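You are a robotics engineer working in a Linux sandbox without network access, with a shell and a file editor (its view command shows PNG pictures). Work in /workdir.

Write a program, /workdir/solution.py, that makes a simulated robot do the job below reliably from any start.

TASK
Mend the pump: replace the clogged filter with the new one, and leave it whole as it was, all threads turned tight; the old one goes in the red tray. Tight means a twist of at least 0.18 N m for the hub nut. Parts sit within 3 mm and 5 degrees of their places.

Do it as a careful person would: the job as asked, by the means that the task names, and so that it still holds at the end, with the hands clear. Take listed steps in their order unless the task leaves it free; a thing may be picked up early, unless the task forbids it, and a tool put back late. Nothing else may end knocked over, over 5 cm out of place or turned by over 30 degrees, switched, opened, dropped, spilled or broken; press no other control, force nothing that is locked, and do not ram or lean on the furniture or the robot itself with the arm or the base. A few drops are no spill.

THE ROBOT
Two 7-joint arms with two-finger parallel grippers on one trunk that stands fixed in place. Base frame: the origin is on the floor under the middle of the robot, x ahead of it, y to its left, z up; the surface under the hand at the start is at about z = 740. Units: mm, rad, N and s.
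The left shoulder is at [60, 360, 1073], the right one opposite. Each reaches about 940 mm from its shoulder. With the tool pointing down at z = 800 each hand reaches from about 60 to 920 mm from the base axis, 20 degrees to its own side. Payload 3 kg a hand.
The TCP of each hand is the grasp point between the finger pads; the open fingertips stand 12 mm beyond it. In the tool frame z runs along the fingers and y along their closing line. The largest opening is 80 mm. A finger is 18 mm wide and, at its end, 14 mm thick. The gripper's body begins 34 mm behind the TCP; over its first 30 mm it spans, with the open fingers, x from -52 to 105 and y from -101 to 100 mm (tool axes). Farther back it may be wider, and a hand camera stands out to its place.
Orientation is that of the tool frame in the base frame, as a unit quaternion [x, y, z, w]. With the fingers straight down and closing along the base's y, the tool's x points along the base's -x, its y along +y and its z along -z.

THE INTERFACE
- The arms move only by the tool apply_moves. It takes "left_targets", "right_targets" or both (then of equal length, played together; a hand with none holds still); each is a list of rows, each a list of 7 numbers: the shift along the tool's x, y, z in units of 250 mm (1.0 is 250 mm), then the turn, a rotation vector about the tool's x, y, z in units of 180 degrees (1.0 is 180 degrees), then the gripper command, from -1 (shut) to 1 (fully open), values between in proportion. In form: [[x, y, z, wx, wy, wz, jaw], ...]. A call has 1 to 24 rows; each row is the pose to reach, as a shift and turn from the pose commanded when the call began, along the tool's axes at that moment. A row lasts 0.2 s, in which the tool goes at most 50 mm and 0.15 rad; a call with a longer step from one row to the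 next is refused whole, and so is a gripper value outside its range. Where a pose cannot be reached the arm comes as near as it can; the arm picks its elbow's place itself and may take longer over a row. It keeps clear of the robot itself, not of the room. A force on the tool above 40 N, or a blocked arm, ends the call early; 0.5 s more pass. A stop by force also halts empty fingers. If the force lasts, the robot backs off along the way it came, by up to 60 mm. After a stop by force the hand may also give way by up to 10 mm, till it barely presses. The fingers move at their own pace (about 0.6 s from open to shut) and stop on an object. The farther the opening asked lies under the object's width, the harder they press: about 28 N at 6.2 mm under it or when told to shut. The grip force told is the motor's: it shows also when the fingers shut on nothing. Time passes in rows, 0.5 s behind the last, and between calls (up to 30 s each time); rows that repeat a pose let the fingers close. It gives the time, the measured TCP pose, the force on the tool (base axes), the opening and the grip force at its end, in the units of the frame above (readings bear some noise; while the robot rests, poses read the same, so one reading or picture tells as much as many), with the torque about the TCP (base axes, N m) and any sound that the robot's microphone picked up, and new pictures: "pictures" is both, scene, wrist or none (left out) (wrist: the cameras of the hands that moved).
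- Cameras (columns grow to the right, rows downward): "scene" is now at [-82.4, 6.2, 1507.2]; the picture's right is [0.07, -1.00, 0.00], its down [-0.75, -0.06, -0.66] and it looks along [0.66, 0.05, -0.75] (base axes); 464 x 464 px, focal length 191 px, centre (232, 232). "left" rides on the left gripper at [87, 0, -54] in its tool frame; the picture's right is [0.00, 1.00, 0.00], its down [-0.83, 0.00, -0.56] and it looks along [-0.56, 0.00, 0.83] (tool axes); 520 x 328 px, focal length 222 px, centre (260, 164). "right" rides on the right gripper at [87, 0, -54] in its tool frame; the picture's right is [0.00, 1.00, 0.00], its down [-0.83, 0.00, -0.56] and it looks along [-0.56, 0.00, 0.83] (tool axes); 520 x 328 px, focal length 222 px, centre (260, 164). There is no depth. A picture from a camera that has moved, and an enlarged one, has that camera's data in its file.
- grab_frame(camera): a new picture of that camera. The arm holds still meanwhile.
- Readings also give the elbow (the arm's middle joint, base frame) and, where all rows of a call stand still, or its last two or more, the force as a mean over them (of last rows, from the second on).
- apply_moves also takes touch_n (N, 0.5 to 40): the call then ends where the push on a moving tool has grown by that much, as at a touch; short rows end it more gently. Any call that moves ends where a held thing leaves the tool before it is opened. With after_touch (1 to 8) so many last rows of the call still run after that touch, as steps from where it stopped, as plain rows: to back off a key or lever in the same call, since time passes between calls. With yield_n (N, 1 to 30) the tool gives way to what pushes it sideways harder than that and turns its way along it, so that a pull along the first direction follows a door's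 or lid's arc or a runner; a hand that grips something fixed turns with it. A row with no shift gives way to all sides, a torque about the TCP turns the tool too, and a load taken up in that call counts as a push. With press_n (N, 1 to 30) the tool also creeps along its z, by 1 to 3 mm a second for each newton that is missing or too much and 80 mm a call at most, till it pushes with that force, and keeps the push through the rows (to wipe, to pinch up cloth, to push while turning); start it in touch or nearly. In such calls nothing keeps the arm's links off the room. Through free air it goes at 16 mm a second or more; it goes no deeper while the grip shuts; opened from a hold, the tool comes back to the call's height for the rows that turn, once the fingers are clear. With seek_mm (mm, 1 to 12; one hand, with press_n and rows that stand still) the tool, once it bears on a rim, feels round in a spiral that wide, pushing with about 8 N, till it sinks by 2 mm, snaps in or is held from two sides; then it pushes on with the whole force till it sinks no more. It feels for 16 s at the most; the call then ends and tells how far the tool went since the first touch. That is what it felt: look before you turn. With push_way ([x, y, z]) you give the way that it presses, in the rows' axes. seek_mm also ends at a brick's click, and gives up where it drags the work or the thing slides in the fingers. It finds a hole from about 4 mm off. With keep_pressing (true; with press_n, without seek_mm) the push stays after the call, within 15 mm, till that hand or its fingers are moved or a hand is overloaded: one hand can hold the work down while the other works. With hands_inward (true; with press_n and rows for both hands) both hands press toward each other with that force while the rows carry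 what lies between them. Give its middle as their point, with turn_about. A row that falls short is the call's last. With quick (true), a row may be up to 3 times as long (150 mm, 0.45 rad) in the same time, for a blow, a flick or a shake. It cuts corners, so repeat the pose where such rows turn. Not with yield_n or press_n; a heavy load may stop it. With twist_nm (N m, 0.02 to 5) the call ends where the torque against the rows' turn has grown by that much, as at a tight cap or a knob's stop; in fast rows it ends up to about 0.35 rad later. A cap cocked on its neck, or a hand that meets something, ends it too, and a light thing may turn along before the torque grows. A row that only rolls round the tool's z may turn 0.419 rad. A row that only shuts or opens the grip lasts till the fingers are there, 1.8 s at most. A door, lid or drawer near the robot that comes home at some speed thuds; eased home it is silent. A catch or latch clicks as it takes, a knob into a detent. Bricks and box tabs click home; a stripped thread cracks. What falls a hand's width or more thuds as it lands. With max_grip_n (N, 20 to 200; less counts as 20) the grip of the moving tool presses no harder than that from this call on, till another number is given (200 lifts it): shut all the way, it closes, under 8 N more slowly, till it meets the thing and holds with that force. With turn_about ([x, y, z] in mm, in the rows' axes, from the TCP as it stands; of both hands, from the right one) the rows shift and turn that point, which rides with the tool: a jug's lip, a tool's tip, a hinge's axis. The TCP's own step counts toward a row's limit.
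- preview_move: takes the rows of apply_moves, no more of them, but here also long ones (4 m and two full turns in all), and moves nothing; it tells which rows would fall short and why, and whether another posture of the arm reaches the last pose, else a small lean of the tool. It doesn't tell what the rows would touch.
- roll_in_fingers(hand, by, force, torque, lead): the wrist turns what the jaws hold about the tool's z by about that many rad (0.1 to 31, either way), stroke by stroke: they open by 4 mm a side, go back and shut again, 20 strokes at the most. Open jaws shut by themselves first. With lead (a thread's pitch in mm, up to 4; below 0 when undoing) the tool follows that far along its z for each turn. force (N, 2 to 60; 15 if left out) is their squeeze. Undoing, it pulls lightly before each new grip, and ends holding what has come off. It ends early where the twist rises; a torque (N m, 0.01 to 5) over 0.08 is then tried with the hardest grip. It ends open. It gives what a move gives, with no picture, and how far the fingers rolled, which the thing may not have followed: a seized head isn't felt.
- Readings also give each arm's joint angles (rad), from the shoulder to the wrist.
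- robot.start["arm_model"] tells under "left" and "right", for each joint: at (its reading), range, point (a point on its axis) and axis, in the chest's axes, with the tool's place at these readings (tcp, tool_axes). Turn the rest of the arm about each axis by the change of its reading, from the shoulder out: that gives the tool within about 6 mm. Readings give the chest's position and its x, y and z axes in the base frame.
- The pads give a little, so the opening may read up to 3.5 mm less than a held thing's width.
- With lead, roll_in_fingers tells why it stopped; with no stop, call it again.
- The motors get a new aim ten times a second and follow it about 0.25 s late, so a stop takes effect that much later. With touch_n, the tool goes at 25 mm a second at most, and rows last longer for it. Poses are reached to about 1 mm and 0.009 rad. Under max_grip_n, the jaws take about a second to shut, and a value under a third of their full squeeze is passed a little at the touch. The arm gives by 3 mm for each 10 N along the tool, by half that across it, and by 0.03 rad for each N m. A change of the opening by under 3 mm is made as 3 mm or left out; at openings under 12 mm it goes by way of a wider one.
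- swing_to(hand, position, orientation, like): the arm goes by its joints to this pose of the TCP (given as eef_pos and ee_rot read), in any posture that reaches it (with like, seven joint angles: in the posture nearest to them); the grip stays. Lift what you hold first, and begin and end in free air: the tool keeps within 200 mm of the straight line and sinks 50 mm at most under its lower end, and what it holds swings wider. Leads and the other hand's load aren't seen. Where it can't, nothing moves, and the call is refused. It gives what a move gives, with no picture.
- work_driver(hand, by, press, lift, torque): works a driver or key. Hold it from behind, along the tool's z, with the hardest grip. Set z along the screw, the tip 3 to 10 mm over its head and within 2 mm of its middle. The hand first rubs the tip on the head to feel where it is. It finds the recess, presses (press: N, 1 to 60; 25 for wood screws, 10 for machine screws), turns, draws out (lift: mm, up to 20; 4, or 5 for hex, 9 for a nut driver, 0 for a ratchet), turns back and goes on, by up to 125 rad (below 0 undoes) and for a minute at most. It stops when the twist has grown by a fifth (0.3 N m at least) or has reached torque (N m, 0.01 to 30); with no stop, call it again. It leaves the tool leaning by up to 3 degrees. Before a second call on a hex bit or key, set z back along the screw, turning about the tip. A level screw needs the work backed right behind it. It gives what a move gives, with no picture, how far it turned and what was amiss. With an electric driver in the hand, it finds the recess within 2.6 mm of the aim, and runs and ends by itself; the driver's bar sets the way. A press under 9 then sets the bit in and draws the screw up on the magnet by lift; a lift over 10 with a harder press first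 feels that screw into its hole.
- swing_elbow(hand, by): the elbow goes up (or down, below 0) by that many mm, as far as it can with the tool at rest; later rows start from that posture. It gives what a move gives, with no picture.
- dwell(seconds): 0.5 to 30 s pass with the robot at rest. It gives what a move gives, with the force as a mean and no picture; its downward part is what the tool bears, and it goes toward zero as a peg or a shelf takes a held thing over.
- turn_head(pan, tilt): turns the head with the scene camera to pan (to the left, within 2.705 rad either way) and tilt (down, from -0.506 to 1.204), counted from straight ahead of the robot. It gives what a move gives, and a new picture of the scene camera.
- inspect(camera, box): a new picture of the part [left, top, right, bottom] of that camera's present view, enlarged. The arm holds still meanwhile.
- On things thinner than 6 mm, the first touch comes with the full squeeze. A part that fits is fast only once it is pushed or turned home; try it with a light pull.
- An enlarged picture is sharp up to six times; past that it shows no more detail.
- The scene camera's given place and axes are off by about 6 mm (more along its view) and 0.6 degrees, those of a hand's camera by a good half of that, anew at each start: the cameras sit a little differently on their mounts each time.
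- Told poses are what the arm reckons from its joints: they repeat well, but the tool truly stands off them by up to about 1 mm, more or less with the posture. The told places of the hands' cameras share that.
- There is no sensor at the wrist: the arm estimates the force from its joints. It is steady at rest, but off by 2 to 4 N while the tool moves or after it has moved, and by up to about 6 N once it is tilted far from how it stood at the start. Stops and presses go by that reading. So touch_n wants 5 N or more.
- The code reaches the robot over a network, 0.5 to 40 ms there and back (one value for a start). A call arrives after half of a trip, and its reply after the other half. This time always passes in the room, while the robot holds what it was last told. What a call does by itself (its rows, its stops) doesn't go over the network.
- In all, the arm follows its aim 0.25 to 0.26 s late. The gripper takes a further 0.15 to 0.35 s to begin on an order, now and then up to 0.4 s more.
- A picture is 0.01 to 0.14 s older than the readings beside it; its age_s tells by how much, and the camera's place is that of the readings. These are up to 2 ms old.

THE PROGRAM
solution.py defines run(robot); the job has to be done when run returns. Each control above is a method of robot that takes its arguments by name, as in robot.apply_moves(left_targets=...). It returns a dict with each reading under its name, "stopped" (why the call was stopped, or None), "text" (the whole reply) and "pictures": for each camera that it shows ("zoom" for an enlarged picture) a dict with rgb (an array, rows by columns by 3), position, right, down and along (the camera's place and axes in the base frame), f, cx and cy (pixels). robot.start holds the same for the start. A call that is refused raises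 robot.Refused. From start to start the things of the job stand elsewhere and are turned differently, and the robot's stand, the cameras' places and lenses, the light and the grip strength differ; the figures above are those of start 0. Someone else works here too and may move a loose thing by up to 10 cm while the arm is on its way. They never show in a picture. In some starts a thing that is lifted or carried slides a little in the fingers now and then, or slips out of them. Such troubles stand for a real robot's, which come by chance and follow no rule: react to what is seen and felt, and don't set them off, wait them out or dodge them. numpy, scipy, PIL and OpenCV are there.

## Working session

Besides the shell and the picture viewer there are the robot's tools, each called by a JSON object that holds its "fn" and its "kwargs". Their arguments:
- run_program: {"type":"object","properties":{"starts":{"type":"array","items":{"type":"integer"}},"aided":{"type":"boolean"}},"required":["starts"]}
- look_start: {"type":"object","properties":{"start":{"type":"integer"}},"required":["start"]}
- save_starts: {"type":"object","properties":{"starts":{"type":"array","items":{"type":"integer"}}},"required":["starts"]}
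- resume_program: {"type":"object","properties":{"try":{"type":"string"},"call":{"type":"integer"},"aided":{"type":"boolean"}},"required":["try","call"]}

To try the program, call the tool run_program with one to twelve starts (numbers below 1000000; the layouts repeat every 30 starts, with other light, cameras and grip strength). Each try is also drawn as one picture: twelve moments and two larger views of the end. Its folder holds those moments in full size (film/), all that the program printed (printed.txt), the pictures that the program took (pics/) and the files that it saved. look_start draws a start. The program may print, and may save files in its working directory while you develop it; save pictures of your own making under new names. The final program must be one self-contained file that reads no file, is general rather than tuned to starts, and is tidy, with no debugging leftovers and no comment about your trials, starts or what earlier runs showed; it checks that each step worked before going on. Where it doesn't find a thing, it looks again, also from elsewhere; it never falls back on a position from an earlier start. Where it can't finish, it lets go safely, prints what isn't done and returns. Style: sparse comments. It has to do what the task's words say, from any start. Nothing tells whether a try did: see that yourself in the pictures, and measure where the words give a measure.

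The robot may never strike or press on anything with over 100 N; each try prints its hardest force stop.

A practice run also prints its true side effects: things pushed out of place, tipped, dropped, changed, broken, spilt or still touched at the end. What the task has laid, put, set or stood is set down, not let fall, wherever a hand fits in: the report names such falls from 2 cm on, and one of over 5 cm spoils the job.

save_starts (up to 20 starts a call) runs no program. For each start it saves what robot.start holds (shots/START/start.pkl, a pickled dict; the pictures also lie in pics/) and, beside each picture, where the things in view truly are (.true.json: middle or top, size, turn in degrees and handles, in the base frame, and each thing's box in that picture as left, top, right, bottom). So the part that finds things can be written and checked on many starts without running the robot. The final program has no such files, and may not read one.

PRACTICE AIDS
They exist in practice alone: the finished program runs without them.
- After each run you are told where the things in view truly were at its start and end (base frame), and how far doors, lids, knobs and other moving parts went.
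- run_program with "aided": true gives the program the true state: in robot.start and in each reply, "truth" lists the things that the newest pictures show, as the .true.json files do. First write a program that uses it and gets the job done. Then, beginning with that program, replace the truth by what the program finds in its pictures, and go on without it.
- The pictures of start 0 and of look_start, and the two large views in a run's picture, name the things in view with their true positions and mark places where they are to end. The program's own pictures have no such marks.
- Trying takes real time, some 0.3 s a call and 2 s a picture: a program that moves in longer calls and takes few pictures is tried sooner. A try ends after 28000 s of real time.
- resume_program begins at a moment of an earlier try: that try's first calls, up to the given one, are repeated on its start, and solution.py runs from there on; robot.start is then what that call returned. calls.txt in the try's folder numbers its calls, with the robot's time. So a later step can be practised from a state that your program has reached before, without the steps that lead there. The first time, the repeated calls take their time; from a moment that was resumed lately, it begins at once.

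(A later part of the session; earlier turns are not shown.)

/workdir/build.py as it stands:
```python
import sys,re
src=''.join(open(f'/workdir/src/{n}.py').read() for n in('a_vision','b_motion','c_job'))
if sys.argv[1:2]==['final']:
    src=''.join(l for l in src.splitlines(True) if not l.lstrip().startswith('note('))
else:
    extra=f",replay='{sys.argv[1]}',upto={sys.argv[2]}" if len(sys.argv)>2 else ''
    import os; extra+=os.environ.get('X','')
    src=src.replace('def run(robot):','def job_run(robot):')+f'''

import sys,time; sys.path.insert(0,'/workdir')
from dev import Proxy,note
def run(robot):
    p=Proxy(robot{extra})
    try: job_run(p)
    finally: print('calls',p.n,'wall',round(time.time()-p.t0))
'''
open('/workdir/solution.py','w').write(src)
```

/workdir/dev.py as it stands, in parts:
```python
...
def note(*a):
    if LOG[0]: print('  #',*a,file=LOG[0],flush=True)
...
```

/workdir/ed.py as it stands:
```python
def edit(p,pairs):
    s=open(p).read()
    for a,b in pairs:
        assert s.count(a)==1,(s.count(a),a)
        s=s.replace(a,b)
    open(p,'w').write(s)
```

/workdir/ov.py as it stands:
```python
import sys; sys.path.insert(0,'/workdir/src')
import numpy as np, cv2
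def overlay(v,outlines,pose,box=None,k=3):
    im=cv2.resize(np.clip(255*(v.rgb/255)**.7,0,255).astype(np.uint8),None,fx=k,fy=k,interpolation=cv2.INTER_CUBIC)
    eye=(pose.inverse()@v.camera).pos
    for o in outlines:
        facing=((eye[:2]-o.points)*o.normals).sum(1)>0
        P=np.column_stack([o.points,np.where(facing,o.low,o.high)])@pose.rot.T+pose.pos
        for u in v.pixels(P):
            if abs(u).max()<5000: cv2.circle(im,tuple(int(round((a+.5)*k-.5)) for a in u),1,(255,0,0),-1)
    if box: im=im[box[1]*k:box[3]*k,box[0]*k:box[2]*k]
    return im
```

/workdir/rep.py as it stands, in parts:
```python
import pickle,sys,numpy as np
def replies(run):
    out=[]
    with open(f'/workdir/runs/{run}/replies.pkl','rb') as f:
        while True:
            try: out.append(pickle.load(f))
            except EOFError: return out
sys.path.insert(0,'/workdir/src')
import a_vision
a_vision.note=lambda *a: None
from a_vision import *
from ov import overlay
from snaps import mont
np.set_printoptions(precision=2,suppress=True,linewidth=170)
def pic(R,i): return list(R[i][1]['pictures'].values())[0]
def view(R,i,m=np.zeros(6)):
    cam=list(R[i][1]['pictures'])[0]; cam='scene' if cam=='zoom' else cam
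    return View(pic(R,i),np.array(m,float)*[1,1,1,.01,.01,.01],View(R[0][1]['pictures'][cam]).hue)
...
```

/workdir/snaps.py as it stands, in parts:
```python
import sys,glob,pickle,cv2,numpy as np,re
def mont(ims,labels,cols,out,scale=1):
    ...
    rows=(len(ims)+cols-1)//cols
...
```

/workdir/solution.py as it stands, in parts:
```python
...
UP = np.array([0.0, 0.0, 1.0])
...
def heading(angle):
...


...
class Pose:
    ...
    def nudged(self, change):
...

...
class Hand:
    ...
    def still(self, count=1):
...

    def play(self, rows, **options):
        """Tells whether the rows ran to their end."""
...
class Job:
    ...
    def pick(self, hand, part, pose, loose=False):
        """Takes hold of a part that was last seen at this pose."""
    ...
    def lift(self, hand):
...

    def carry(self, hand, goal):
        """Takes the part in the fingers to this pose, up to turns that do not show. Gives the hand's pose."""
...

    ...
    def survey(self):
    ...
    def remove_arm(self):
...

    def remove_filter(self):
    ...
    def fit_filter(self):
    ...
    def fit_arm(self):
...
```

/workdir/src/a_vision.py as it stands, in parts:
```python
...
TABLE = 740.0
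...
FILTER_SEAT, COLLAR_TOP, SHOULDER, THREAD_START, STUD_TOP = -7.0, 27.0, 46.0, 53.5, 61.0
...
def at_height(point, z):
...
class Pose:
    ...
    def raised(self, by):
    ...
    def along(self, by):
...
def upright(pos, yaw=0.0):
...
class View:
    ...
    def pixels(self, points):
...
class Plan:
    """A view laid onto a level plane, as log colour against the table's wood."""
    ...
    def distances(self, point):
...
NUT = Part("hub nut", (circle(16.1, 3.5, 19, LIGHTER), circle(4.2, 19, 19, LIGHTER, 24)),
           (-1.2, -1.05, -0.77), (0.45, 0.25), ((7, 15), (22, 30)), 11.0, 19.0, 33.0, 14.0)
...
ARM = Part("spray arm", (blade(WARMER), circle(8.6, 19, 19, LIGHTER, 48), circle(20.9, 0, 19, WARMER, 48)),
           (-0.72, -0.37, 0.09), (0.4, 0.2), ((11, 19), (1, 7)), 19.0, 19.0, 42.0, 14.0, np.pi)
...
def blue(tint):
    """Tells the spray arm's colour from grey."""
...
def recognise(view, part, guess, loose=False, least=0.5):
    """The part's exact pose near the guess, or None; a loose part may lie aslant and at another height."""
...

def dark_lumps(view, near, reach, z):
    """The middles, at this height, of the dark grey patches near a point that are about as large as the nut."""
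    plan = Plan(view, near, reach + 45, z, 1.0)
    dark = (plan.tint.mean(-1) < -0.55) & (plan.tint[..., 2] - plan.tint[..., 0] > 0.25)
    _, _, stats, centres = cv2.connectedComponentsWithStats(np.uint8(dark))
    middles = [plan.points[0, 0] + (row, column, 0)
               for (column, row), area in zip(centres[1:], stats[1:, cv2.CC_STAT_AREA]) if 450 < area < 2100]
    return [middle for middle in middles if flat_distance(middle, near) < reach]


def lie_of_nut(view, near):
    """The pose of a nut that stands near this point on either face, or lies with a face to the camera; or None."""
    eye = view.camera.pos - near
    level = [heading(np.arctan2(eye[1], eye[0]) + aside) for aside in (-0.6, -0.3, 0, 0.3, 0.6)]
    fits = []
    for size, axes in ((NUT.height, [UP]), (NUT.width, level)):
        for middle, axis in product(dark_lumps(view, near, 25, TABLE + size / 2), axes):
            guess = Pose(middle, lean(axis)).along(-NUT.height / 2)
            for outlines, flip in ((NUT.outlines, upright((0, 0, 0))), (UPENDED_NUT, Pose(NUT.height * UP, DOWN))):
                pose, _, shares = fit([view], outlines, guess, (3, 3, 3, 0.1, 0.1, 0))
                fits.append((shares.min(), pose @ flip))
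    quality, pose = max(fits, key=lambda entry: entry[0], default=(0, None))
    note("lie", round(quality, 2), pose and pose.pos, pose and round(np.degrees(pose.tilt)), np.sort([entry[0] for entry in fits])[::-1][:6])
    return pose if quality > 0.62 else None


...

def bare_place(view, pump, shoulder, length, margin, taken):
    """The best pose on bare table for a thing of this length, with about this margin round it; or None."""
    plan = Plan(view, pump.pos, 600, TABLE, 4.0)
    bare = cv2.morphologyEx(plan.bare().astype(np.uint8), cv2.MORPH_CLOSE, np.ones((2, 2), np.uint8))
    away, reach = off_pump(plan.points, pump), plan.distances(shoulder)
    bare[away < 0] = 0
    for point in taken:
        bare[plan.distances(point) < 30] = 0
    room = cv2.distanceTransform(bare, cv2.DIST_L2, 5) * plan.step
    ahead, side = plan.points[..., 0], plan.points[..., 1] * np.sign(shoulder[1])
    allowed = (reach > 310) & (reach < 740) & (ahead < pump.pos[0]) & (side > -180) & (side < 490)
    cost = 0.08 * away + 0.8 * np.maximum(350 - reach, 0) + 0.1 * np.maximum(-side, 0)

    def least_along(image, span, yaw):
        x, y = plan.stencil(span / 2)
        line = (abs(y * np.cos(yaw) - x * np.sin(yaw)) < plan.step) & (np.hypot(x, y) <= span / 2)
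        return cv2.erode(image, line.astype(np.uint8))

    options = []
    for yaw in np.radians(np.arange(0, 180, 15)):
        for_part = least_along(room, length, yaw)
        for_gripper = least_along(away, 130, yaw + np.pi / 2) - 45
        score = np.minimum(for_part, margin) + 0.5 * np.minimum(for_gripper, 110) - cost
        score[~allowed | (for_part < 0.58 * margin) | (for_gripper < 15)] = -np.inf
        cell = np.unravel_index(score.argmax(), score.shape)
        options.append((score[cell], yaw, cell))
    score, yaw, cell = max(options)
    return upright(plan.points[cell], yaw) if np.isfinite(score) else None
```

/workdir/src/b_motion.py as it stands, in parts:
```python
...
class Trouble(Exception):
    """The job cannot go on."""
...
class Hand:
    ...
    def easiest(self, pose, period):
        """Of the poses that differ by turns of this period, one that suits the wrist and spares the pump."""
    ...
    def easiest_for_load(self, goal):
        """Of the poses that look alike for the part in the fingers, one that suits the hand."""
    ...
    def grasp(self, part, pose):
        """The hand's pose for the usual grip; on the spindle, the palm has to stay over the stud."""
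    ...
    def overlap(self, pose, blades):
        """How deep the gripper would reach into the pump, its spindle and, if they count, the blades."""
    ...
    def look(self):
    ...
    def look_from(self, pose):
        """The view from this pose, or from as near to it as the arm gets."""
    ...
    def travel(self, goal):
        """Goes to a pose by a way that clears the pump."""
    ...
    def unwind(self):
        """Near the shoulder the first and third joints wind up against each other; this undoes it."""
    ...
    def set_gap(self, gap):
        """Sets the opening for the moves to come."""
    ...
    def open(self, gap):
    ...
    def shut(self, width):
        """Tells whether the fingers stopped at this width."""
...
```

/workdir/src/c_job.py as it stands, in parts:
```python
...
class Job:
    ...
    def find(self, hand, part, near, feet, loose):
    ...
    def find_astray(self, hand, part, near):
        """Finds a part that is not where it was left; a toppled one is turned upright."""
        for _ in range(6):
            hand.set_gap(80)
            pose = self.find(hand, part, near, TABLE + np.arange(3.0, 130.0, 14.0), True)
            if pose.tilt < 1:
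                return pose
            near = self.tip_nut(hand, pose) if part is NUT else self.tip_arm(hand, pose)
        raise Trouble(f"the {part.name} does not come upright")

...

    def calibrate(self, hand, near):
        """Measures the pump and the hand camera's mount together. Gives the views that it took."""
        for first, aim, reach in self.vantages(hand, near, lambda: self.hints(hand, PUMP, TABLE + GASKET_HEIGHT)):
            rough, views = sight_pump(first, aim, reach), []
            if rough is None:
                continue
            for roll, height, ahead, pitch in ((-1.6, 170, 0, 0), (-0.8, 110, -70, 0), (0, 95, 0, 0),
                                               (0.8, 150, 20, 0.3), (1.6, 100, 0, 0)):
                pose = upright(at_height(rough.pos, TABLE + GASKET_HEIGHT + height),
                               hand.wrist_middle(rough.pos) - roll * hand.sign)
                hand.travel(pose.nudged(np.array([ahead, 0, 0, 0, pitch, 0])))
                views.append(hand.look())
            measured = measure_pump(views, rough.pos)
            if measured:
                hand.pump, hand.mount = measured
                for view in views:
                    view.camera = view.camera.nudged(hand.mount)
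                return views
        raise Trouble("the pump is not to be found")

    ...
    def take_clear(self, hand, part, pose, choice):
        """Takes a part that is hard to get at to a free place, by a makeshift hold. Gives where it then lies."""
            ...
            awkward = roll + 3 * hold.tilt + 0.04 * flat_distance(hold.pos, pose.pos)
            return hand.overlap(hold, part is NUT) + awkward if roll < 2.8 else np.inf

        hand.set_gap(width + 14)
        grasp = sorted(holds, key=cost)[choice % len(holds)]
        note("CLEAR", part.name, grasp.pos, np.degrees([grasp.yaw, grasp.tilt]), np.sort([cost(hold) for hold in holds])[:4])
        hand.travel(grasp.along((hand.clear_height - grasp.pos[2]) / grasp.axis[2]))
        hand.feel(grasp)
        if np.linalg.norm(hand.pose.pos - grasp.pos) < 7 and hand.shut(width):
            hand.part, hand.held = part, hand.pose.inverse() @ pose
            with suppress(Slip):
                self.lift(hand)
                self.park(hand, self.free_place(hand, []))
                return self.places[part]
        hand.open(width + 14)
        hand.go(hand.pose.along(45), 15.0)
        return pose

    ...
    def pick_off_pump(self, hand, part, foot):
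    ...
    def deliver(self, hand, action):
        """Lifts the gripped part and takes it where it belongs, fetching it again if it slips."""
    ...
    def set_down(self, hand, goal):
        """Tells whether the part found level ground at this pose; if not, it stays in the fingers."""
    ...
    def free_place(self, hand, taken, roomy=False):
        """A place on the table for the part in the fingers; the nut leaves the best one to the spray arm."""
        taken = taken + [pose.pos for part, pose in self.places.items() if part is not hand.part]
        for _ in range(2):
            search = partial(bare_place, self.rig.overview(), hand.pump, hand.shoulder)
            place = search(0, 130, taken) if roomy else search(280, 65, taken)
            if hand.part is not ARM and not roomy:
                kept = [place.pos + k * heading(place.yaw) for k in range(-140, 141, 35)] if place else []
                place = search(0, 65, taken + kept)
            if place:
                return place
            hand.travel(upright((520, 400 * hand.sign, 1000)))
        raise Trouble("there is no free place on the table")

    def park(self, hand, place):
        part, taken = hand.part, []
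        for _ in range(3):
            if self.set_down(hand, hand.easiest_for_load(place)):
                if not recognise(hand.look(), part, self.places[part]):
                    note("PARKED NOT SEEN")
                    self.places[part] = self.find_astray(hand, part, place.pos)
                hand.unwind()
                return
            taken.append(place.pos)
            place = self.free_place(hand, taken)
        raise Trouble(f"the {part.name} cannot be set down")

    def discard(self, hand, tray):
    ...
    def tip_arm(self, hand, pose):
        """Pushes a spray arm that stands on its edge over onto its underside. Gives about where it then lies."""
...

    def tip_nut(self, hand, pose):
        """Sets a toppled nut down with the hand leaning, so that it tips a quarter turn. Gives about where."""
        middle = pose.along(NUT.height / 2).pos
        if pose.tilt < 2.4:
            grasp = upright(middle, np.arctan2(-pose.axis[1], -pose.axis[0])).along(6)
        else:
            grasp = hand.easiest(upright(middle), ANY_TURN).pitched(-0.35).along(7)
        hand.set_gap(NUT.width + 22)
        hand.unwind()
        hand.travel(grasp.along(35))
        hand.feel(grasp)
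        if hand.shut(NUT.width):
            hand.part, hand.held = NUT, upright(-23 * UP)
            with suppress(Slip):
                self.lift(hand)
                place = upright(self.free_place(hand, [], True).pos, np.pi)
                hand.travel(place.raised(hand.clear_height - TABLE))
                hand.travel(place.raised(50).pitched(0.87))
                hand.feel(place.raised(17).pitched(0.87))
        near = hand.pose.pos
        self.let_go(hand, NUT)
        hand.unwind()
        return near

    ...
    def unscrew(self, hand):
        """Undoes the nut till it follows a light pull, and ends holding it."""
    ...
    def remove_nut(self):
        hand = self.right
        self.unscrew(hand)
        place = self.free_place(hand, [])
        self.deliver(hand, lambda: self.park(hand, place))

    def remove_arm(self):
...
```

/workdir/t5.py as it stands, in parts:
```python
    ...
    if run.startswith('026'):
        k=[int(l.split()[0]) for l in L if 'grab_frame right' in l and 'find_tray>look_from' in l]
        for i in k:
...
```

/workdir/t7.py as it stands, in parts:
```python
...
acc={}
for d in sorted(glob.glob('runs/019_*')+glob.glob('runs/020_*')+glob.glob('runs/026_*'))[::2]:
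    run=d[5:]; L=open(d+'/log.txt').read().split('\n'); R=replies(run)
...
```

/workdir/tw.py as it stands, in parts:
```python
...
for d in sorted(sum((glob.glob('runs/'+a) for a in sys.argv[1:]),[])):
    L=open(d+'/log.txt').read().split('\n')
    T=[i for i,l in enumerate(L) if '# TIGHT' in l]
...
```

View /workdir/t.png

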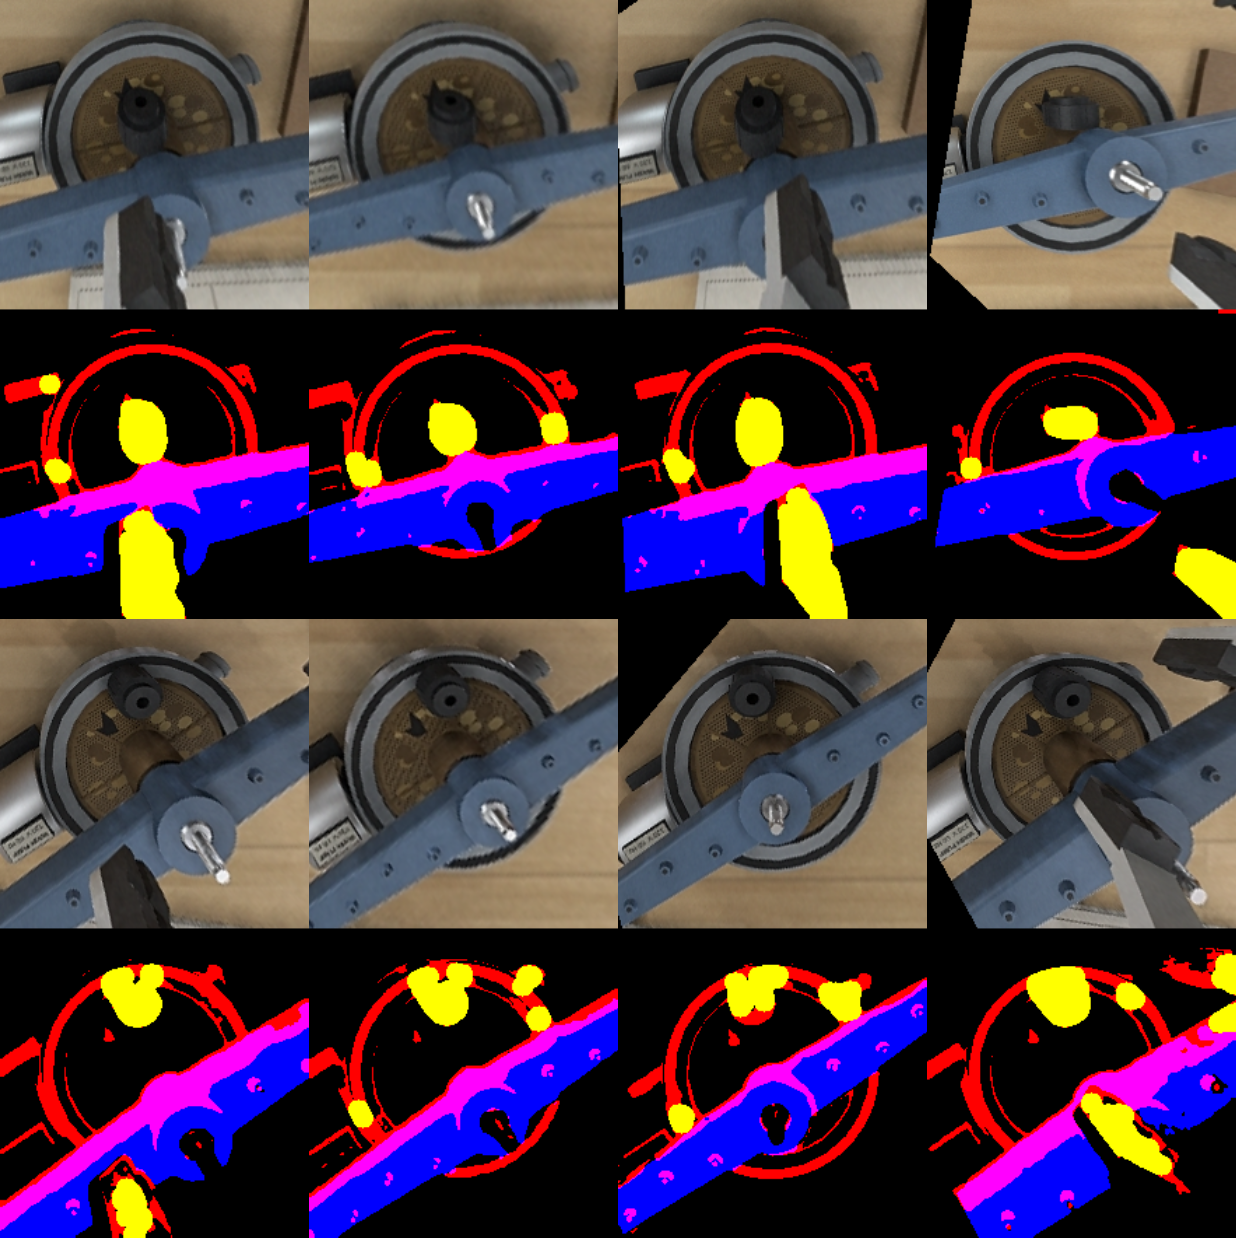

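```bash
cd /workdir && cat > ch.py <<'EOF'
from ed import edit
edit('src/a_vision.py',[
('''def lie_of_nut(view, near):''','''def nut_on_filter(view, pump):
    """The place of a nut that lies on the filter's plate, whichever way up, as an upright pose; or None."""
    plan = Plan(view, pump.pos, 80, pump.pos[2] + 9, 1.0)
    tint = cv2.GaussianBlur(plan.tint, (0, 0), 1.0)
    beside_blades = abs((plan.points - pump.pos) @ pump.rot[:, 1]) > 18
    dark = dark_grey(tint) & ~blue(tint) & beside_blades & (plan.distances(pump.pos) < 72)
    dark = cv2.morphologyEx(np.uint8(dark), cv2.MORPH_OPEN, cv2.getStructuringElement(cv2.MORPH_ELLIPSE, (15, 15)))
    _, labels, stats, _ = cv2.connectedComponentsWithStats(dark)
    areas = stats[1:, cv2.CC_STAT_AREA]
    note("on filter", areas)
    if areas.max(initial=0) < 450:
        return None
    return upright(at_height(plan.points[labels == 1 + areas.argmax()].mean(0), pump.pos[2] + FILTER_SEAT + 4))


def lie_of_nut(view, near):'''),
('''def dark_lumps(view, near, reach, z):''','''def dark_grey(tint):
    return (tint.mean(-1) < -0.55) & (tint[..., 2] - tint[..., 0] > 0.25)


def dark_lumps(view, near, reach, z):'''),
('''    dark = (plan.tint.mean(-1) < -0.55) & (plan.tint[..., 2] - plan.tint[..., 0] > 0.25)
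    _, _, stats, centres = cv2.connectedComponentsWithStats(np.uint8(dark))
''','''    _, _, stats, centres = cv2.connectedComponentsWithStats(np.uint8(dark_grey(plan.tint)))
'''),
('''def bare_place(view, pump, shoulder, length, margin, taken):
    """The best pose on bare table for a thing of this length, with about this margin round it; or None."""''',
'''def bare_place(view, pump, shoulder, length, margin, taken, nearest=310):
    """The best pose on bare table for a thing of this length, with about this margin round it; or None."""'''),
('(reach > 310) & (reach < 740)','(reach > nearest) & (reach < 740)'),
('np.maximum(350 - reach, 0)','np.maximum(nearest + 40 - reach, 0)'),
])
edit('src/c_job.py',[
('''        for _ in range(6):
            hand.set_gap(80)
            pose = self.find(hand, part, near, TABLE + np.arange(3.0, 130.0, 14.0), True)
            if pose.tilt < 1:
                return pose
            near = self.tip_nut(hand, pose) if part is NUT else self.tip_arm(hand, pose)
''','''        for attempt in range(8):
            hand.set_gap(80)
            if part is NUT:
                lump = nut_on_filter(hand.look_from(hand.easiest(hand.pump, np.pi).raised(160)), hand.pump)
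                if lump:
                    near = self.take_clear(hand, NUT, lump, attempt).pos
                    continue
            pose = self.find(hand, part, near, TABLE + np.arange(3.0, 130.0, 14.0), True)
            if pose.tilt < 1:
                return pose
            near = self.tip_nut(hand, pose, attempt) if part is NUT else self.tip_arm(hand, pose)
'''),
('''        if np.linalg.norm(hand.pose.pos - grasp.pos) < 7 and hand.shut(width):
''','''        if np.linalg.norm(hand.pose.pos - grasp.pos) < 7 and (hand.shut(width) or 15 < hand.gap < width):
'''),
('search(0, 130, taken) if roomy','search(0, 130, taken, 440) if roomy'),
('''        part, taken = hand.part, []
        for _ in range(3):
            if self.set_down(hand, hand.easiest_for_load(place)):
                if not recognise(hand.look(), part, self.places[part]):
                    note("PARKED NOT SEEN")
                    self.places[part] = self.find_astray(hand, part, place.pos)
                hand.unwind()
                return
            taken.append(place.pos)
            place = self.free_place(hand, taken)
        raise Trouble(f"the {part.name} cannot be set down")
''','''        taken = []
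        for _ in range(3):
            if self.set_down(hand, hand.easiest_for_load(place)):
                return
            taken.append(place.pos)
            place = self.free_place(hand, taken)
        raise Trouble(f"the {hand.part.name} cannot be set down")

    def put_aside(self, hand):
        """Parks the part that has come off the pump, and sees that it lies there."""
        part, place = hand.part, self.free_place(hand, [])
        self.deliver(hand, lambda: self.park(hand, place))
        if not recognise(hand.look(), part, self.places[part]):
            note("PARKED NOT SEEN")
            self.places[part] = self.find_astray(hand, part, self.places[part].pos)
        hand.unwind()
'''),
('''    def tip_nut(self, hand, pose):''','''    def tip_nut(self, hand, pose, attempt):'''),
('''        hand.set_gap(NUT.width + 22)
        hand.unwind()
        hand.travel(grasp.along(35))
''','''        hand.set_gap(NUT.width + 22)
        hand.unwind()
        if hand.overlap(grasp, True) > 2:
            return self.take_clear(hand, NUT, upright(at_height(middle, TABLE)), attempt).pos
        hand.travel(grasp.along(35))
'''),
('''        hand = self.right
        self.unscrew(hand)
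        place = self.free_place(hand, [])
        self.deliver(hand, lambda: self.park(hand, place))
''','''        self.unscrew(self.right)
        self.put_aside(self.right)
'''),
('''        hand = self.right
        self.pick_off_pump(hand, ARM, COLLAR_TOP)
        place = self.free_place(hand, [])
        self.deliver(hand, lambda: self.park(hand, place))
''','''        self.pick_off_pump(self.right, ARM, COLLAR_TOP)
        self.put_aside(self.right)
'''),
])
EOF
python3 ch.py && cat > tz3.py <<'EOF'
from rep import *
import glob,re,os
A=[]
a_vision.note=lambda *a: A.append(a[1])
for d in sorted(glob.glob('runs/03[67]_*')+glob.glob('runs/029_*')+glob.glob('runs/026_*')):
    run=os.path.basename(d); R=replies(run); L=open(d+'/log.txt').read().split('\n')
    m=re.search(r'# measure \d \[(.*?)\] \[(.*?)\]',open(d+'/log.txt').read()); p=np.array(m[1].split(),float); mt=np.array(m[2].split(),float)
    yaw=np.radians(float(re.search(r'# blades (\S+)',open(d+'/log.txt').read())[1]))
    o=[]
    calls=[int(l.split()[0]) for l in L if 'grab_frame right' in l and ('calibrate' in l or 'seated' in l)]
    for c in calls:
        A.clear(); r=nut_on_filter(view(R,c,mt),upright(p,yaw)); o.append(int(A[0].max(initial=0)))
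    print(run,o)
EOF
python3 tz3.py
```

```text
026_start0 [1051, 507, 1641, 594, 2268, 0, 918]
026_start2 [923, 1464, 1916, 0, 2177, 0, 2516]
026_start23 [1143, 891, 1065, 514, 2375, 0, 1387]
026_start24 [1014, 417, 1780, 575, 2165]
026_start26 [1045, 1475, 1105, 0, 2396, 0, 2534]
026_start28 [1329, 1249, 570, 295, 2549, 0, 1855]
026_start29 [939, 1414, 1749, 0, 2109, 0, 2472]
026_start3 [1102, 1471, 1545, 0, 2387, 0, 2549]
029_start31 [1143, 1505, 491, 0, 2409]
029_start32 [882, 1482, 1820, 0, 2197, 0, 2486]
029_start33 [868, 1583, 1304, 0, 2295, 0, 2567]
029_start34 [1218, 1417, 970, 0, 2499, 0, 2492]
029_start35 [1054, 1424, 1645, 0, 2320]
029_start36 [509, 1396, 2422, 0, 1471, 0, 2547]
029_start37 [1323, 1508, 0, 471, 2481, 0, 2152]
029_start38 [1363, 1374, 896, 0, 2589, 0, 2457]
029_start39 [1041, 260, 1828, 690, 2237]
029_start40 [1083, 1441, 1984, 0, 2199, 0, 2615]
029_start41 [1071, 1465, 1565, 0, 2411, 0, 2554]
029_start42 [872, 0, 2090, 608, 2124, 195, 247]
036_start43 [1125, 255, 1842, 513, 2153, 0, 666]
036_start44 [900, 0, 2277, 624, 1805, 0, 0]
036_start45 [1351, 1369, 1216, 0, 2596, 0, 2588]
036_start46 [1034, 774, 1314, 501, 2412, 0, 1370]
036_start47 [1230, 807, 967, 582, 2465, 0, 1205]
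036_start48 [1170, 1559, 282, 0, 2533, 0, 2288]
036_start49 [1134, 1131, 714, 299, 2509, 0, 1870]
036_start50 [1052, 876, 982, 479, 2217, 0, 1167]
037_start51 [1222, 1477, 1312, 0, 2464]
037_start52 [1167, 1483, 1603, 0, 2437]
037_start53 [1228, 852, 1030, 453, 2486, 0, 1482]
037_start54 [1148, 371, 1646, 565, 2324, 0, 876]
037_start55 [732, 1379, 2308, 0, 1807, 0, 2566]
037_start56 [1264, 1375, 1121, 0, 2533, 0]
037_start57 [1328, 1409, 515, 0, 2586, 0, 2314]
037_start58 [1162, 1285, 744, 483, 2474, 0, 1837]
037_start59 [1011, 1317, 1777, 0, 2191, 0, 2580]
037_start60 [1074, 531, 1636, 638, 2292, 0, 1055]
```

```bash
cd /workdir && cat > e3.py <<'EOF'
def drops(job,rng,n):
    h=job.right
    for k in range(n):
        job.lift(h)
        a=h.pump.yaw+rng.choice((-1,1))*np.pi/2+rng.uniform(-1.2,1.2); r=rng.uniform(25,80)
        job.carry(h,upright(h.pump.pos+r*heading(a)+UP*76,0))
        h.travel(h.pose.nudged(np.array([0,0,0,*rng.uniform(-.3,.3,2),0])))
        note('DROP hub nut',round(r))
        h.open(80); h.play(h.still(3))
        note('SLIP hub nut')
        job.pick(h,NUT,job.find_astray(h,NUT,h.pose.pos),True)
        note('RECOVERED',k)
def job_run(robot):
    job=Job(robot); h=job.right
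    rng=np.random.default_rng(int(robot.start['pictures']['scene']['rgb'].sum()))
    try:
        job.survey(); job.unscrew(h); drops(job,rng,4); job.put_aside(h)
        job.remove_arm(); job.remove_filter(); job.fit_filter(); job.fit_arm()
        job.pick(h,NUT,job.places[NUT]); drops(job,rng,4); job.put_aside(h)
        print('all recovered')
    except Trouble as t: print('Stopped:',t)
EOF
cat > mk3.py <<'EOF'
import sys,subprocess
subprocess.run(['python3','build.py',*sys.argv[2:]])
s=open('solution.py').read()
s=s.replace("\nimport sys,time; sys.path","\n"+open(sys.argv[1]).read()+"\nimport sys,time; sys.path")
open('solution.py','w').write(s)
EOF
python3 mk3.py e3.py && tail -n 12 solution.py
```

```text
        job.survey(); job.unscrew(h); drops(job,rng,4); job.put_aside(h)
        job.remove_arm(); job.remove_filter(); job.fit_filter(); job.fit_arm()
        job.pick(h,NUT,job.places[NUT]); drops(job,rng,4); job.put_aside(h)
        print('all recovered')
    except Trouble as t: print('Stopped:',t)

import sys,time; sys.path.insert(0,'/workdir')
from dev import Proxy,note
def run(robot):
    p=Proxy(robot)
    try: job_run(p)
    finally: print('calls',p.n,'wall',round(time.time()-p.t0))
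```

{"fn": "run_program", "kwargs": {"starts": [51,52,56,44,49,55], "aided": true}}

```text
start 51: the program ran to its end; ended at 124 s after 71 calls; force stops 0; side effects: none; picture: runs/038_start51/film.png
truly, at the start (base frame, mm): dishwasher pump middle [639.0, -81.0, 801.0], turned -77.0 degrees; new filter middle [628.0, 212.0, 763.0], turned 154.0 degrees; blue spray arm middle [635.0, -63.0, 838.0], turned -77.0 degrees; hub nut middle [635.0, -63.0, 857.0], turned -77.0 degrees; clogged filter middle [635.0, -63.0, 809.0], turned -77.0 degrees; dwp scrap top [541.0, -353.0, 744.0], turned -95.0 degrees; spare part board middle [636.0, 171.0, 744.0], turned -101.0 degrees; pump leaflet middle [927.0, 78.0, 873.0], turned -88.0 degrees; red tray middle [541.0, -353.0, 752.0], turned -95.0 degrees
truly, at the end (base frame, mm): dishwasher pump middle [639.0, -81.0, 801.0], turned -77.0 degrees; new filter middle [628.0, 212.0, 763.0], turned 154.0 degrees; blue spray arm middle [635.0, -62.0, 838.0], turned -77.0 degrees; hub nut middle [668.0, -37.0, 813.0], turned -162.0 degrees; clogged filter middle [635.0, -62.0, 809.0], turned -77.0 degrees; dwp scrap top [541.0, -353.0, 744.0], turned -95.0 degrees; spare part board middle [636.0, 171.0, 744.0], turned -101.0 degrees; pump leaflet middle [927.0, 78.0, 873.0], turned -88.0 degrees; red tray middle [541.0, -353.0, 752.0], turned -95.0 degrees; kitchen scale middle [620.0, 755.0, 889.0], turned 90.0 degrees
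Stopped: a pose is out of reach
calls 71 wall 150

start 52: the program ran to its end; ended at 218 s after 155 calls; force stops 0; side effects: none; picture: runs/038_start52/film.png
truly, at the start (base frame, mm): dishwasher pump middle [577.0, 78.0, 801.0], turned -56.0 degrees; new filter middle [495.0, 426.0, 763.0], turned -3.0 degrees; blue spray arm middle [567.0, 93.0, 838.0], turned -56.0 degrees; hub nut middle [567.0, 93.0, 857.0], turned -56.0 degrees; clogged filter middle [567.0, 93.0, 809.0], turned -56.0 degrees; dwp scrap top [491.0, -251.0, 744.0], turned -94.0 degrees; red tray middle [491.0, -251.0, 752.0], turned -94.0 degrees; spare part board middle [565.0, 397.0, 744.0], turned -97.0 degrees
truly, at the end (base frame, mm): dishwasher pump middle [577.0, 78.0, 801.0], turned -56.0 degrees; new filter middle [495.0, 426.0, 763.0], turned -3.0 degrees; blue spray arm middle [566.0, 93.0, 838.0], turned -57.0 degrees; hub nut middle [497.0, 62.0, 755.0], turned 153.0 degrees; clogged filter middle [566.0, 93.0, 809.0], turned -57.0 degrees; spare part board middle [565.0, 397.0, 744.0], turned -97.0 degrees; red tray middle [491.0, -251.0, 752.0], turned -94.0 degrees; pump leaflet middle [879.0, 126.0, 873.0], turned -100.0 degrees
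truly, parts that move: iron heat dial turns from 0 (shut) to 270 (open) degrees: 0 at the start, 0 to 0 on the way, 0 at the end
Stopped: the hub nut is not to be found
calls 155 wall 217

start 56: the program ran to its end; ended at 122 s after 71 calls; force stops 0; side effects: none; picture: runs/038_start56/film.png
truly, at the start (base frame, mm): dishwasher pump middle [574.0, 35.0, 801.0], turned -71.0 degrees; new filter middle [592.0, 380.0, 763.0], turned -2.0 degrees; blue spray arm middle [567.0, 53.0, 838.0], turned -71.0 degrees; hub nut middle [567.0, 53.0, 857.0], turned -71.0 degrees; clogged filter middle [567.0, 53.0, 809.0], turned -71.0 degrees; dwp scrap top [665.0, -271.0, 744.0], turned -119.0 degrees; red tray middle [665.0, -271.0, 752.0], turned -119.0 degrees; spare part board middle [542.0, 331.0, 744.0], turned -92.0 degrees
truly, at the end (base frame, mm): dishwasher pump middle [574.0, 35.0, 801.0], turned -71.0 degrees; new filter middle [592.0, 380.0, 763.0], turned -2.0 degrees; blue spray arm middle [567.0, 53.0, 838.0], turned -71.0 degrees; hub nut middle [633.0, 42.0, 810.0], turned 48.0 degrees; clogged filter middle [567.0, 53.0, 809.0], turned -71.0 degrees; dwp scrap top [665.0, -271.0, 744.0], turned -119.0 degrees; pump leaflet middle [921.0, 104.0, 873.0], turned -82.0 degrees; spare part board middle [542.0, 331.0, 744.0], turned -92.0 degrees; red tray middle [665.0, -271.0, 752.0], turned -119.0 degrees
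Stopped: a pose is out of reach
calls 71 wall 151

start 44: the program ran to its end; ended at 233 s after 179 calls; force stops 0; side effects: none; picture: runs/038_start44/film.png
truly, at the start (base frame, mm): dishwasher pump middle [577.0, 4.0, 801.0], turned -147.0 degrees; new filter middle [628.0, 348.0, 763.0], turned -35.0 degrees; blue spray arm middle [593.0, 15.0, 838.0], turned -147.0 degrees; hub nut middle [593.0, 15.0, 857.0], turned -147.0 degrees; clogged filter middle [593.0, 15.0, 809.0], turned -147.0 degrees; dwp scrap top [527.0, -267.0, 744.0], turned -109.0 degrees; red tray middle [527.0, -267.0, 752.0], turned -109.0 degrees; spare part board middle [548.0, 286.0, 744.0], turned -93.0 degrees; pump leaflet middle [870.0, -17.0, 873.0], turned -90.0 degrees
truly, at the end (base frame, mm): dishwasher pump middle [578.0, 4.0, 801.0], turned -147.0 degrees; new filter middle [628.0, 348.0, 763.0], turned -35.0 degrees; blue spray arm middle [594.0, 15.0, 838.0], turned -147.0 degrees; hub nut middle [588.0, 234.0, 757.0], turned -3.0 degrees; clogged filter middle [594.0, 15.0, 809.0], turned -147.0 degrees; dwp scrap top [527.0, -267.0, 744.0], turned -109.0 degrees; red tray middle [527.0, -267.0, 752.0], turned -109.0 degrees; spare part board middle [548.0, 286.0, 744.0], turned -93.0 degrees; kitchen scale middle [570.0, 755.0, 889.0], turned 90.0 degrees
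Stopped: the hub nut is not to be found
calls 179 wall 233

start 49: the program ran to its end; ended at 115 s after 65 calls; force stops 0; side effects: dwp nut is still touched; picture: runs/038_start49/film.png
truly, at the start (base frame, mm): dishwasher pump middle [681.0, -1.0, 801.0], turned -112.0 degrees; new filter middle [576.0, 255.0, 760.0], turned 10.0 degrees; blue spray arm middle [688.0, 17.0, 838.0], turned -112.0 degrees; hub nut middle [688.0, 17.0, 857.0], turned -112.0 degrees; clogged filter middle [688.0, 17.0, 809.0], turned -112.0 degrees; dwp scrap top [671.0, -347.0, 744.0], turned -103.0 degrees; spare part board middle [691.0, 275.0, 744.0], turned -80.0 degrees; red tray middle [671.0, -347.0, 752.0], turned -103.0 degrees
truly, at the end (base frame, mm): dishwasher pump middle [680.0, -1.0, 801.0], turned -112.0 degrees; new filter middle [576.0, 255.0, 760.0], turned 10.0 degrees; blue spray arm middle [687.0, 17.0, 838.0], turned -112.0 degrees; hub nut middle [676.0, 80.0, 886.0], turned 119.0 degrees; clogged filter middle [687.0, 16.0, 809.0], turned -112.0 degrees; dwp scrap top [671.0, -347.0, 744.0], turned -103.0 degrees; spare part board middle [691.0, 275.0, 744.0], turned -80.0 degrees; pump leaflet middle [965.0, 21.0, 873.0], turned -82.0 degrees; kitchen scale middle [670.0, 755.0, 889.0], turned 90.0 degrees
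Stopped: a pose is out of reach
calls 65 wall 147

start 55: the program ran to its end; ended at 122 s after 70 calls; force stops 0; side effects: none; picture: runs/038_start55/film.png
truly, at the start (base frame, mm): dishwasher pump middle [610.0, -38.0, 801.0], turned -46.0 degrees; new filter middle [725.0, 243.0, 763.0], turned 75.0 degrees; blue spray arm middle [596.0, -24.0, 838.0], turned -46.0 degrees; hub nut middle [596.0, -24.0, 857.0], turned -46.0 degrees; clogged filter middle [596.0, -24.0, 809.0], turned -46.0 degrees; dwp scrap top [686.0, -375.0, 744.0], turned -108.0 degrees; spare part board middle [657.0, 246.0, 744.0], turned -84.0 degrees; pump leaflet middle [934.0, 75.0, 873.0], turned -86.0 degrees; red tray middle [686.0, -375.0, 752.0], turned -108.0 degrees
truly, at the end (base frame, mm): dishwasher pump middle [609.0, -38.0, 801.0], turned -46.0 degrees; new filter middle [725.0, 243.0, 763.0], turned 75.0 degrees; blue spray arm middle [596.0, -24.0, 838.0], turned -46.0 degrees; hub nut middle [624.0, 41.0, 811.0], turned 46.0 degrees; clogged filter middle [596.0, -24.0, 809.0], turned -46.0 degrees; dwp scrap top [686.0, -375.0, 744.0], turned -108.0 degrees; spare part board middle [657.0, 246.0, 744.0], turned -84.0 degrees; pump leaflet middle [934.0, 75.0, 873.0], turned -86.0 degrees; kitchen scale middle [670.0, 755.0, 889.0], turned 90.0 degrees
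Stopped: a pose is out of reach
calls 70 wall 147
```

```bash
cd /workdir && cat > al.sh <<'EOF'
#!/bin/bash
# al.sh RUN N [k]: the log after the last (or k-th) DROP
n=$(grep -n "# DROP" runs/$1/log.txt | { if [ -n "$3" ]; then sed -n "$3p"; else tail -n 1; fi; } | cut -d: -f1)
tail -n +$n runs/$1/log.txt | grep -v "grab_frame\|inspect" | sed 's/q3,7 [^F]*F/F/; s/array//g; s/  */ /g; s/Tz [^ ]* //; s/F \[[^]]*\]//; s/right hand out of reach, approached as far as the arm can/OOR/' | cut -c1-${W:-200} | head -n $2
EOF
chmod +x al.sh; for s in 51 56 55 49; do echo == $s; ./al.sh 038_start$s 14; done; for s in 52 44; do echo == $s;  ./al.sh 038_start$s 22; done
```

```text
== 51
 # DROP hub nut 35
67 117.0 drops>open r 1 [667.8, -72.2, 891.6]  g 79.5 
 TRUE N[668,-37,813] y-162 t90 f792
68 118.1 drops r 3 [667.8, -72.2, 891.5]  g 79.5 
 # SLIP hub nut
69 121.2 look_from>travel>go r 13 [634.1, -63.3, 961.0]  g 79.5 
 # on filter [792]
 # CLEAR hub nut [670.12 -31.22 814.42] [30. 34.38] [10.99 12.33 15.03 15.36]
71 123.8 take_clear>travel>go r 15 [690.3, -23.2, 911.5]  g 47.5 OOR=row 10 (row 10: the arm is stretched; short by 3.0 mm and 0.035 rad)
== 56
 # DROP hub nut 28
67 115.5 drops>open r 1 [588.6, 36.8, 890.9]  g 80.0 
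 TRUE A[567,53,838] y-71 t0 f828 N[633,42,810] y48 t180 f801
68 116.7 drops r 3 [588.6, 36.8, 890.8]  g 80.0 
 # SLIP hub nut
69 119.2 look_from>travel>go r 10 [567.2, 53.3, 962.0]  g 80.0 
 # on filter [611]
 # CLEAR hub nut [627.69 41.68 814.6 ] [30. 34.38] [ 6.44 6.97 12.35 13.08]
71 122.0 take_clear>travel>go r 16 [637.6, 62.9, 911.7]  g 47.1 OOR=row 11 (row 11: the arm is stretched; short by 7.0 mm and 0.087 rad)
== 55
 # DROP hub nut 47
66 114.7 drops>open r 1 [595.4, 22.9, 891.5]  g 80.0 
 TRUE N[624,41,811] y46 t180 f801
67 115.8 drops r 3 [595.4, 23.0, 891.4]  g 80.0 
 # SLIP hub nut
68 118.9 look_from>travel>go r 13 [596.6, -24.7, 961.0]  g 80.0 
 # on filter [473]
 # CLEAR hub nut [621.4 34.25 814.04] [60. 34.38] [ 5.91 6.44 12.26 12.74]
70 122.2 take_clear>travel>go r 15 [635.4, 56.0, 903.4]  g 47.1 OOR=row 12 (row 12: the arm is stretched; short by 11.0 mm and 0.105 rad)
== 49
== 52
 # DROP hub nut 75
67 115.3 drops>open r 1 [501.8, 55.2, 891.0]  g 80.2 
 TRUE N[497,62,755] y153 t53 f733
68 116.4 drops r 3 [501.8, 55.2, 891.0]  g 80.2 
 # SLIP hub nut
69 120.2 look_from>travel>go r 16 [567.5, 93.4, 961.6]  g 80.2 
 # on filter []
71 123.1 look_from>travel>go r 12 [501.6, 55.9, 900.3]  g 80.2 
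73 124.4 look_from>travel>go r 4 [427.7, -2.5, 888.4]  g 80.2 
75 126.3 look_from>travel>go r 7 [492.1, -28.6, 888.8]  g 80.2 
77 128.2 look_from>travel>go r 7 [556.4, -1.3, 889.8]  g 80.2 
 # lie 0.17 [500.55 72.5 758.25] 93 [0.17 0.14 0.12 0.08 0.08 0.08]
80 132.7 look_from>travel>go r 19 [401.0, 63.7, 888.3]  g 80.2 
82 134.9 look_from>travel>go r 7 [462.3, 17.1, 1000.1]  g 80.2 
84 136.3 look_from>travel>go r 4 [425.8, -2.5, 888.5]  g 80.2 
86 138.2 look_from>travel>go r 7 [489.7, -29.0, 889.0]  g 80.2 
88 140.2 look_from>travel>go r 7 [555.6, -1.0, 889.5]  g 80.2 
 # lie 0.18 [498.96 73.36 757.68] 92 [0.18 0.08 0.08 0.08 0.04 0.04]
91 144.6 look_from>travel>go r 19 [399.2, 64.0, 888.9]  g 80.2 
93 146.8 look_from>travel>go r 8 [460.4, 112.1, 888.9]  g 80.2 
 # lie 0 None None []
 # lie 0.21 [558.73 176.26 756.98] 89 [0.21 0.17 0.17 0.17 0.14 0.12]
== 44
 # DROP hub nut 28
66 116.2 drops>open r 1 [597.0, 42.6, 891.6]  g 79.8 
 TRUE N[588,234,757] y-3 t0 f748
67 117.3 drops r 3 [597.0, 42.5, 891.6]  g 79.8 
 # SLIP hub nut
68 119.7 look_from>travel>go r 9 [593.9, 15.5, 961.8]  g 79.8 
 # on filter []
70 120.8 look_from>travel>go r 3 [597.1, 42.2, 899.5]  g 79.8 
72 122.5 look_from>travel>go r 4 [553.5, 9.1, 1000.1]  g 79.8 
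74 124.2 look_from>travel>go r 5 [458.0, -42.1, 889.8]  g 79.8 
 # lie 0.22 [558.05 52.44 758.83] 94 [0.22 0.22 0.21 0.19 0.18 0.17]
77 126.4 look_from>travel>go r 7 [520.9, -74.9, 888.7]  g 79.8 
79 128.4 look_from>travel>go r 7 [587.3, -53.9, 888.9]  g 79.8 
81 132.7 look_from>travel>go r 19 [439.3, 25.1, 888.6]  g 79.8 
84 135.8 look_from>travel>go r 8 [566.8, 192.8, 959.8]  g 79.8 
86 138.1 look_from>travel>go r 7 [610.1, -69.1, 959.4]  g 79.8 
88 139.7 look_from>travel>go r 5 [467.6, -69.8, 890.1]  g 79.8 
90 141.6 look_from>travel>go r 7 [528.5, -106.8, 888.2]  g 79.8 
 # lie 0 None None []
93 143.6 look_from>travel>go r 7 [596.6, -90.1, 889.3]  g 79.8 
 # lie 0.15 [534.14 -19.73 756.7 ] 91 [0.15 0.14 0.11 0.07 0.07 0.04]
96 148.1 look_from>travel>go r 19 [453.4, -2.0, 888.8]  g 79.8 tail: invalid number of lines: ‘+’
```

```bash
cd /workdir && cat > real.py <<'EOF'
import glob,re,numpy as np
seen=set();n=0
for d in sorted(glob.glob('runs/0[0-3]*')):
    try: L=open(d+'/log.txt').read().split('\n')
    except: continue
    for i,l in enumerate(L):
        if '# SLIP' in l and '[' in l and not any('DROP' in x for x in L[i-5:i]):
            k={'hub':'N','spr':'A','new':'F','clo':'O'}[l.split()[2][:3]]
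            c=[x for x in L[:i] if x[:1].isdigit() and 'grab' not in x and 'inspect' not in x]
            key=(d.split('_')[1],k)
            if key in seen: continue
            seen.add(key)
            before=[m for x in L[:i-1] for m in re.findall(k+r'(\[\S+) y\S+ t\d+',x)]
            after=[m for x in L[i-1:i+14] for m in re.findall(k+r'(\[\S+ y\S+ t\d+)',x)]
            p=[m for x in L[:i] for m in re.findall(r'A(\[\S+)',x)][:1]
            print(d[5:],k,'call',c[-1].split()[0],c[-1].split()[2],'rows',c[-1].split()[4],re.findall(r'row \d+',c[-1]),'hand',l[l.index('['):],'last',before[-1:],'land',after[:1],'spindle',p)
EOF
python3 real.py | cut -c1-220
```

```text
014_start0 N call 66 carry>travel>go rows 21 ['row 21'] hand [ 492.4 -275.7  889.3] last ['[595,35,883]'] land ['[504,-246,753] y144 t0'] spindle ['[596,35,838]']
018_start13 O call 102 remove_filter>lift>go rows 15 ['row 6'] hand [569.6  76.5 859.5] last ['[569,76,810]'] land ['[569,76,821] y-127 t0'] spindle ['[569,76,838]']
020_start20 N call 66 carry>travel>go rows 9 ['row 4'] hand [333.5  76.  840.6] last ['[333,75,887]'] land ['[331,75,750] y139 t0'] spindle ['[525,-76,838]']
020_start21 N call 71 carry>travel>go rows 21 ['row 20'] hand [406.2 -23.6 891.1] last ['[635,-62,883]'] land ['[541,93,764] y7 t85'] spindle ['[635,-63,838]']
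020_start29 O call 125 set_down>lower>feel rows 17 ['row 13'] hand [ 641.2 -402.   788.5] last ['[640,-402,790]'] land ['[640,-402,759] y-99 t0'] spindle ['[521,-101,838]']
026_start24 A call 180 carry>travel>go rows 4 ['row 4'] hand [ 309.  -102.   891.4] last ['[309,-104,769]'] land ['[309,-100,761] y-141 t90'] spindle ['[576,64,838]']
026_start28 A call 175 thread_on>lower>feel rows 15 ['row 8'] hand [634.7  47.5 880.7] last ['[635,47,878]'] land ['[635,47,838] y-91 t0'] spindle ['[636,47,838]']
026_start29 F call 147 carry>travel>go rows 4 ['row 4'] hand [595.5 197.6 906.3] last ['[596,198,783]'] land ['[594,194,763] y-129 t0'] spindle ['[521,-101,838]']
029_start37 O call 132 remove_filter>lift>go rows 13 ['row 11'] hand [574.   25.  894.1] last ['[573,23,824]'] land ['[571,24,837] y-95 t6'] spindle ['[574,23,838]']
029_start41 A call 82 remove_arm>lift>go rows 9 ['row 8'] hand [623.9 -33.4 882.6] last ['[624,-33,838]'] land ['[624,-34,838] y-69 t0'] spindle ['[624,-34,838]']
030_start39 N call 65 carry>travel>go rows 21 [] hand [475.2 -11.1 889.2] last ['[583,20,883]'] land ['[512,0,810] y-147 t0'] spindle ['[582,21,838]']
031_start35 A call 83 carry>travel>go rows 8 [] hand [ 477.3 -306.9  890. ] last ['[526,-96,883]'] land ['[485,-231,764] y-34 t11'] spindle ['[526,-96,838]']
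032_start31 A call 82 carry>travel>go rows 18 [] hand [ 471.3 -217.1  890.4] last ['[522,-51,884]'] land ['[474,-162,797] y-131 t21'] spindle ['[522,-51,838]']
032_start31 O call 141 remove_filter>lift>go rows 14 ['row 8'] hand [523.5 -50.6 871.1] last ['[523,-51,822]'] land ['[523,-51,832] y-92 t4'] spindle ['[522,-51,838]']
033_start35 O call 150 carry>travel>go rows 8 ['row 7'] hand [ 613.  -377.8  909. ] last ['[526,-96,880]'] land ['[600,-362,770] y-94 t10'] spindle ['[526,-96,838]']
036_start48 F call 148 carry>travel>go rows 4 ['row 4'] hand [534.2 329.8 905.4] last ['[535,330,783]'] land ['[535,331,763] y118 t0'] spindle ['[609,-22,838]']
036_start49 N call 65 carry>travel>go rows 18 ['row 18'] hand [492.9 -86.5 891.1] last ['[686,16,883]'] land ['[494,-86,756] y147 t0'] spindle ['[688,17,838]']
037_start53 N call 70 remove_nut>lift>go rows 3 ['row 3'] hand [706.9 -25.4 888.4] last ['[707,-26,872]'] land ['[707,-26,864] y148 t0'] spindle ['[707,-26,838]']
037_start59 F call 172 mount>lift>go rows 4 ['row 4'] hand [595.2 198.7 795.8] last ['[596,199,764]'] land ['[596,198,763] y-129 t0'] spindle ['[521,-101,838]']
```

```bash
cd /workdir && cat > tz.py <<'EOF'
from rep import *
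import cv2
ims=[]
for run,calls,p in(('038_start52',(70,72,74,76),(497,62,755)),('038_start51',(70,),(668,-37,813)),('038_start56',(70,),(633,42,810)),('038_start55',(69,),(624,41,811)),('038_start44',(85,),(588,234,757))):
    R=replies(run)
    for c in calls:
        v=view(R,c); u=v.pixels(np.array(p,float)).astype(int)
        im=np.pad(v.rgb.astype(np.uint8),((200,200),(200,200),(0,0)))[u[1]+125:u[1]+275,u[0]+125:u[0]+275]
        ims.append(cv2.resize(im,(330,330),interpolation=cv2.INTER_CUBIC)[...,::-1])
cv2.imwrite('t.png',np.vstack([np.hstack(ims[:4]),np.hstack(ims[4:])]))
EOF
python3 tz.py
```

```text
(no output)
```

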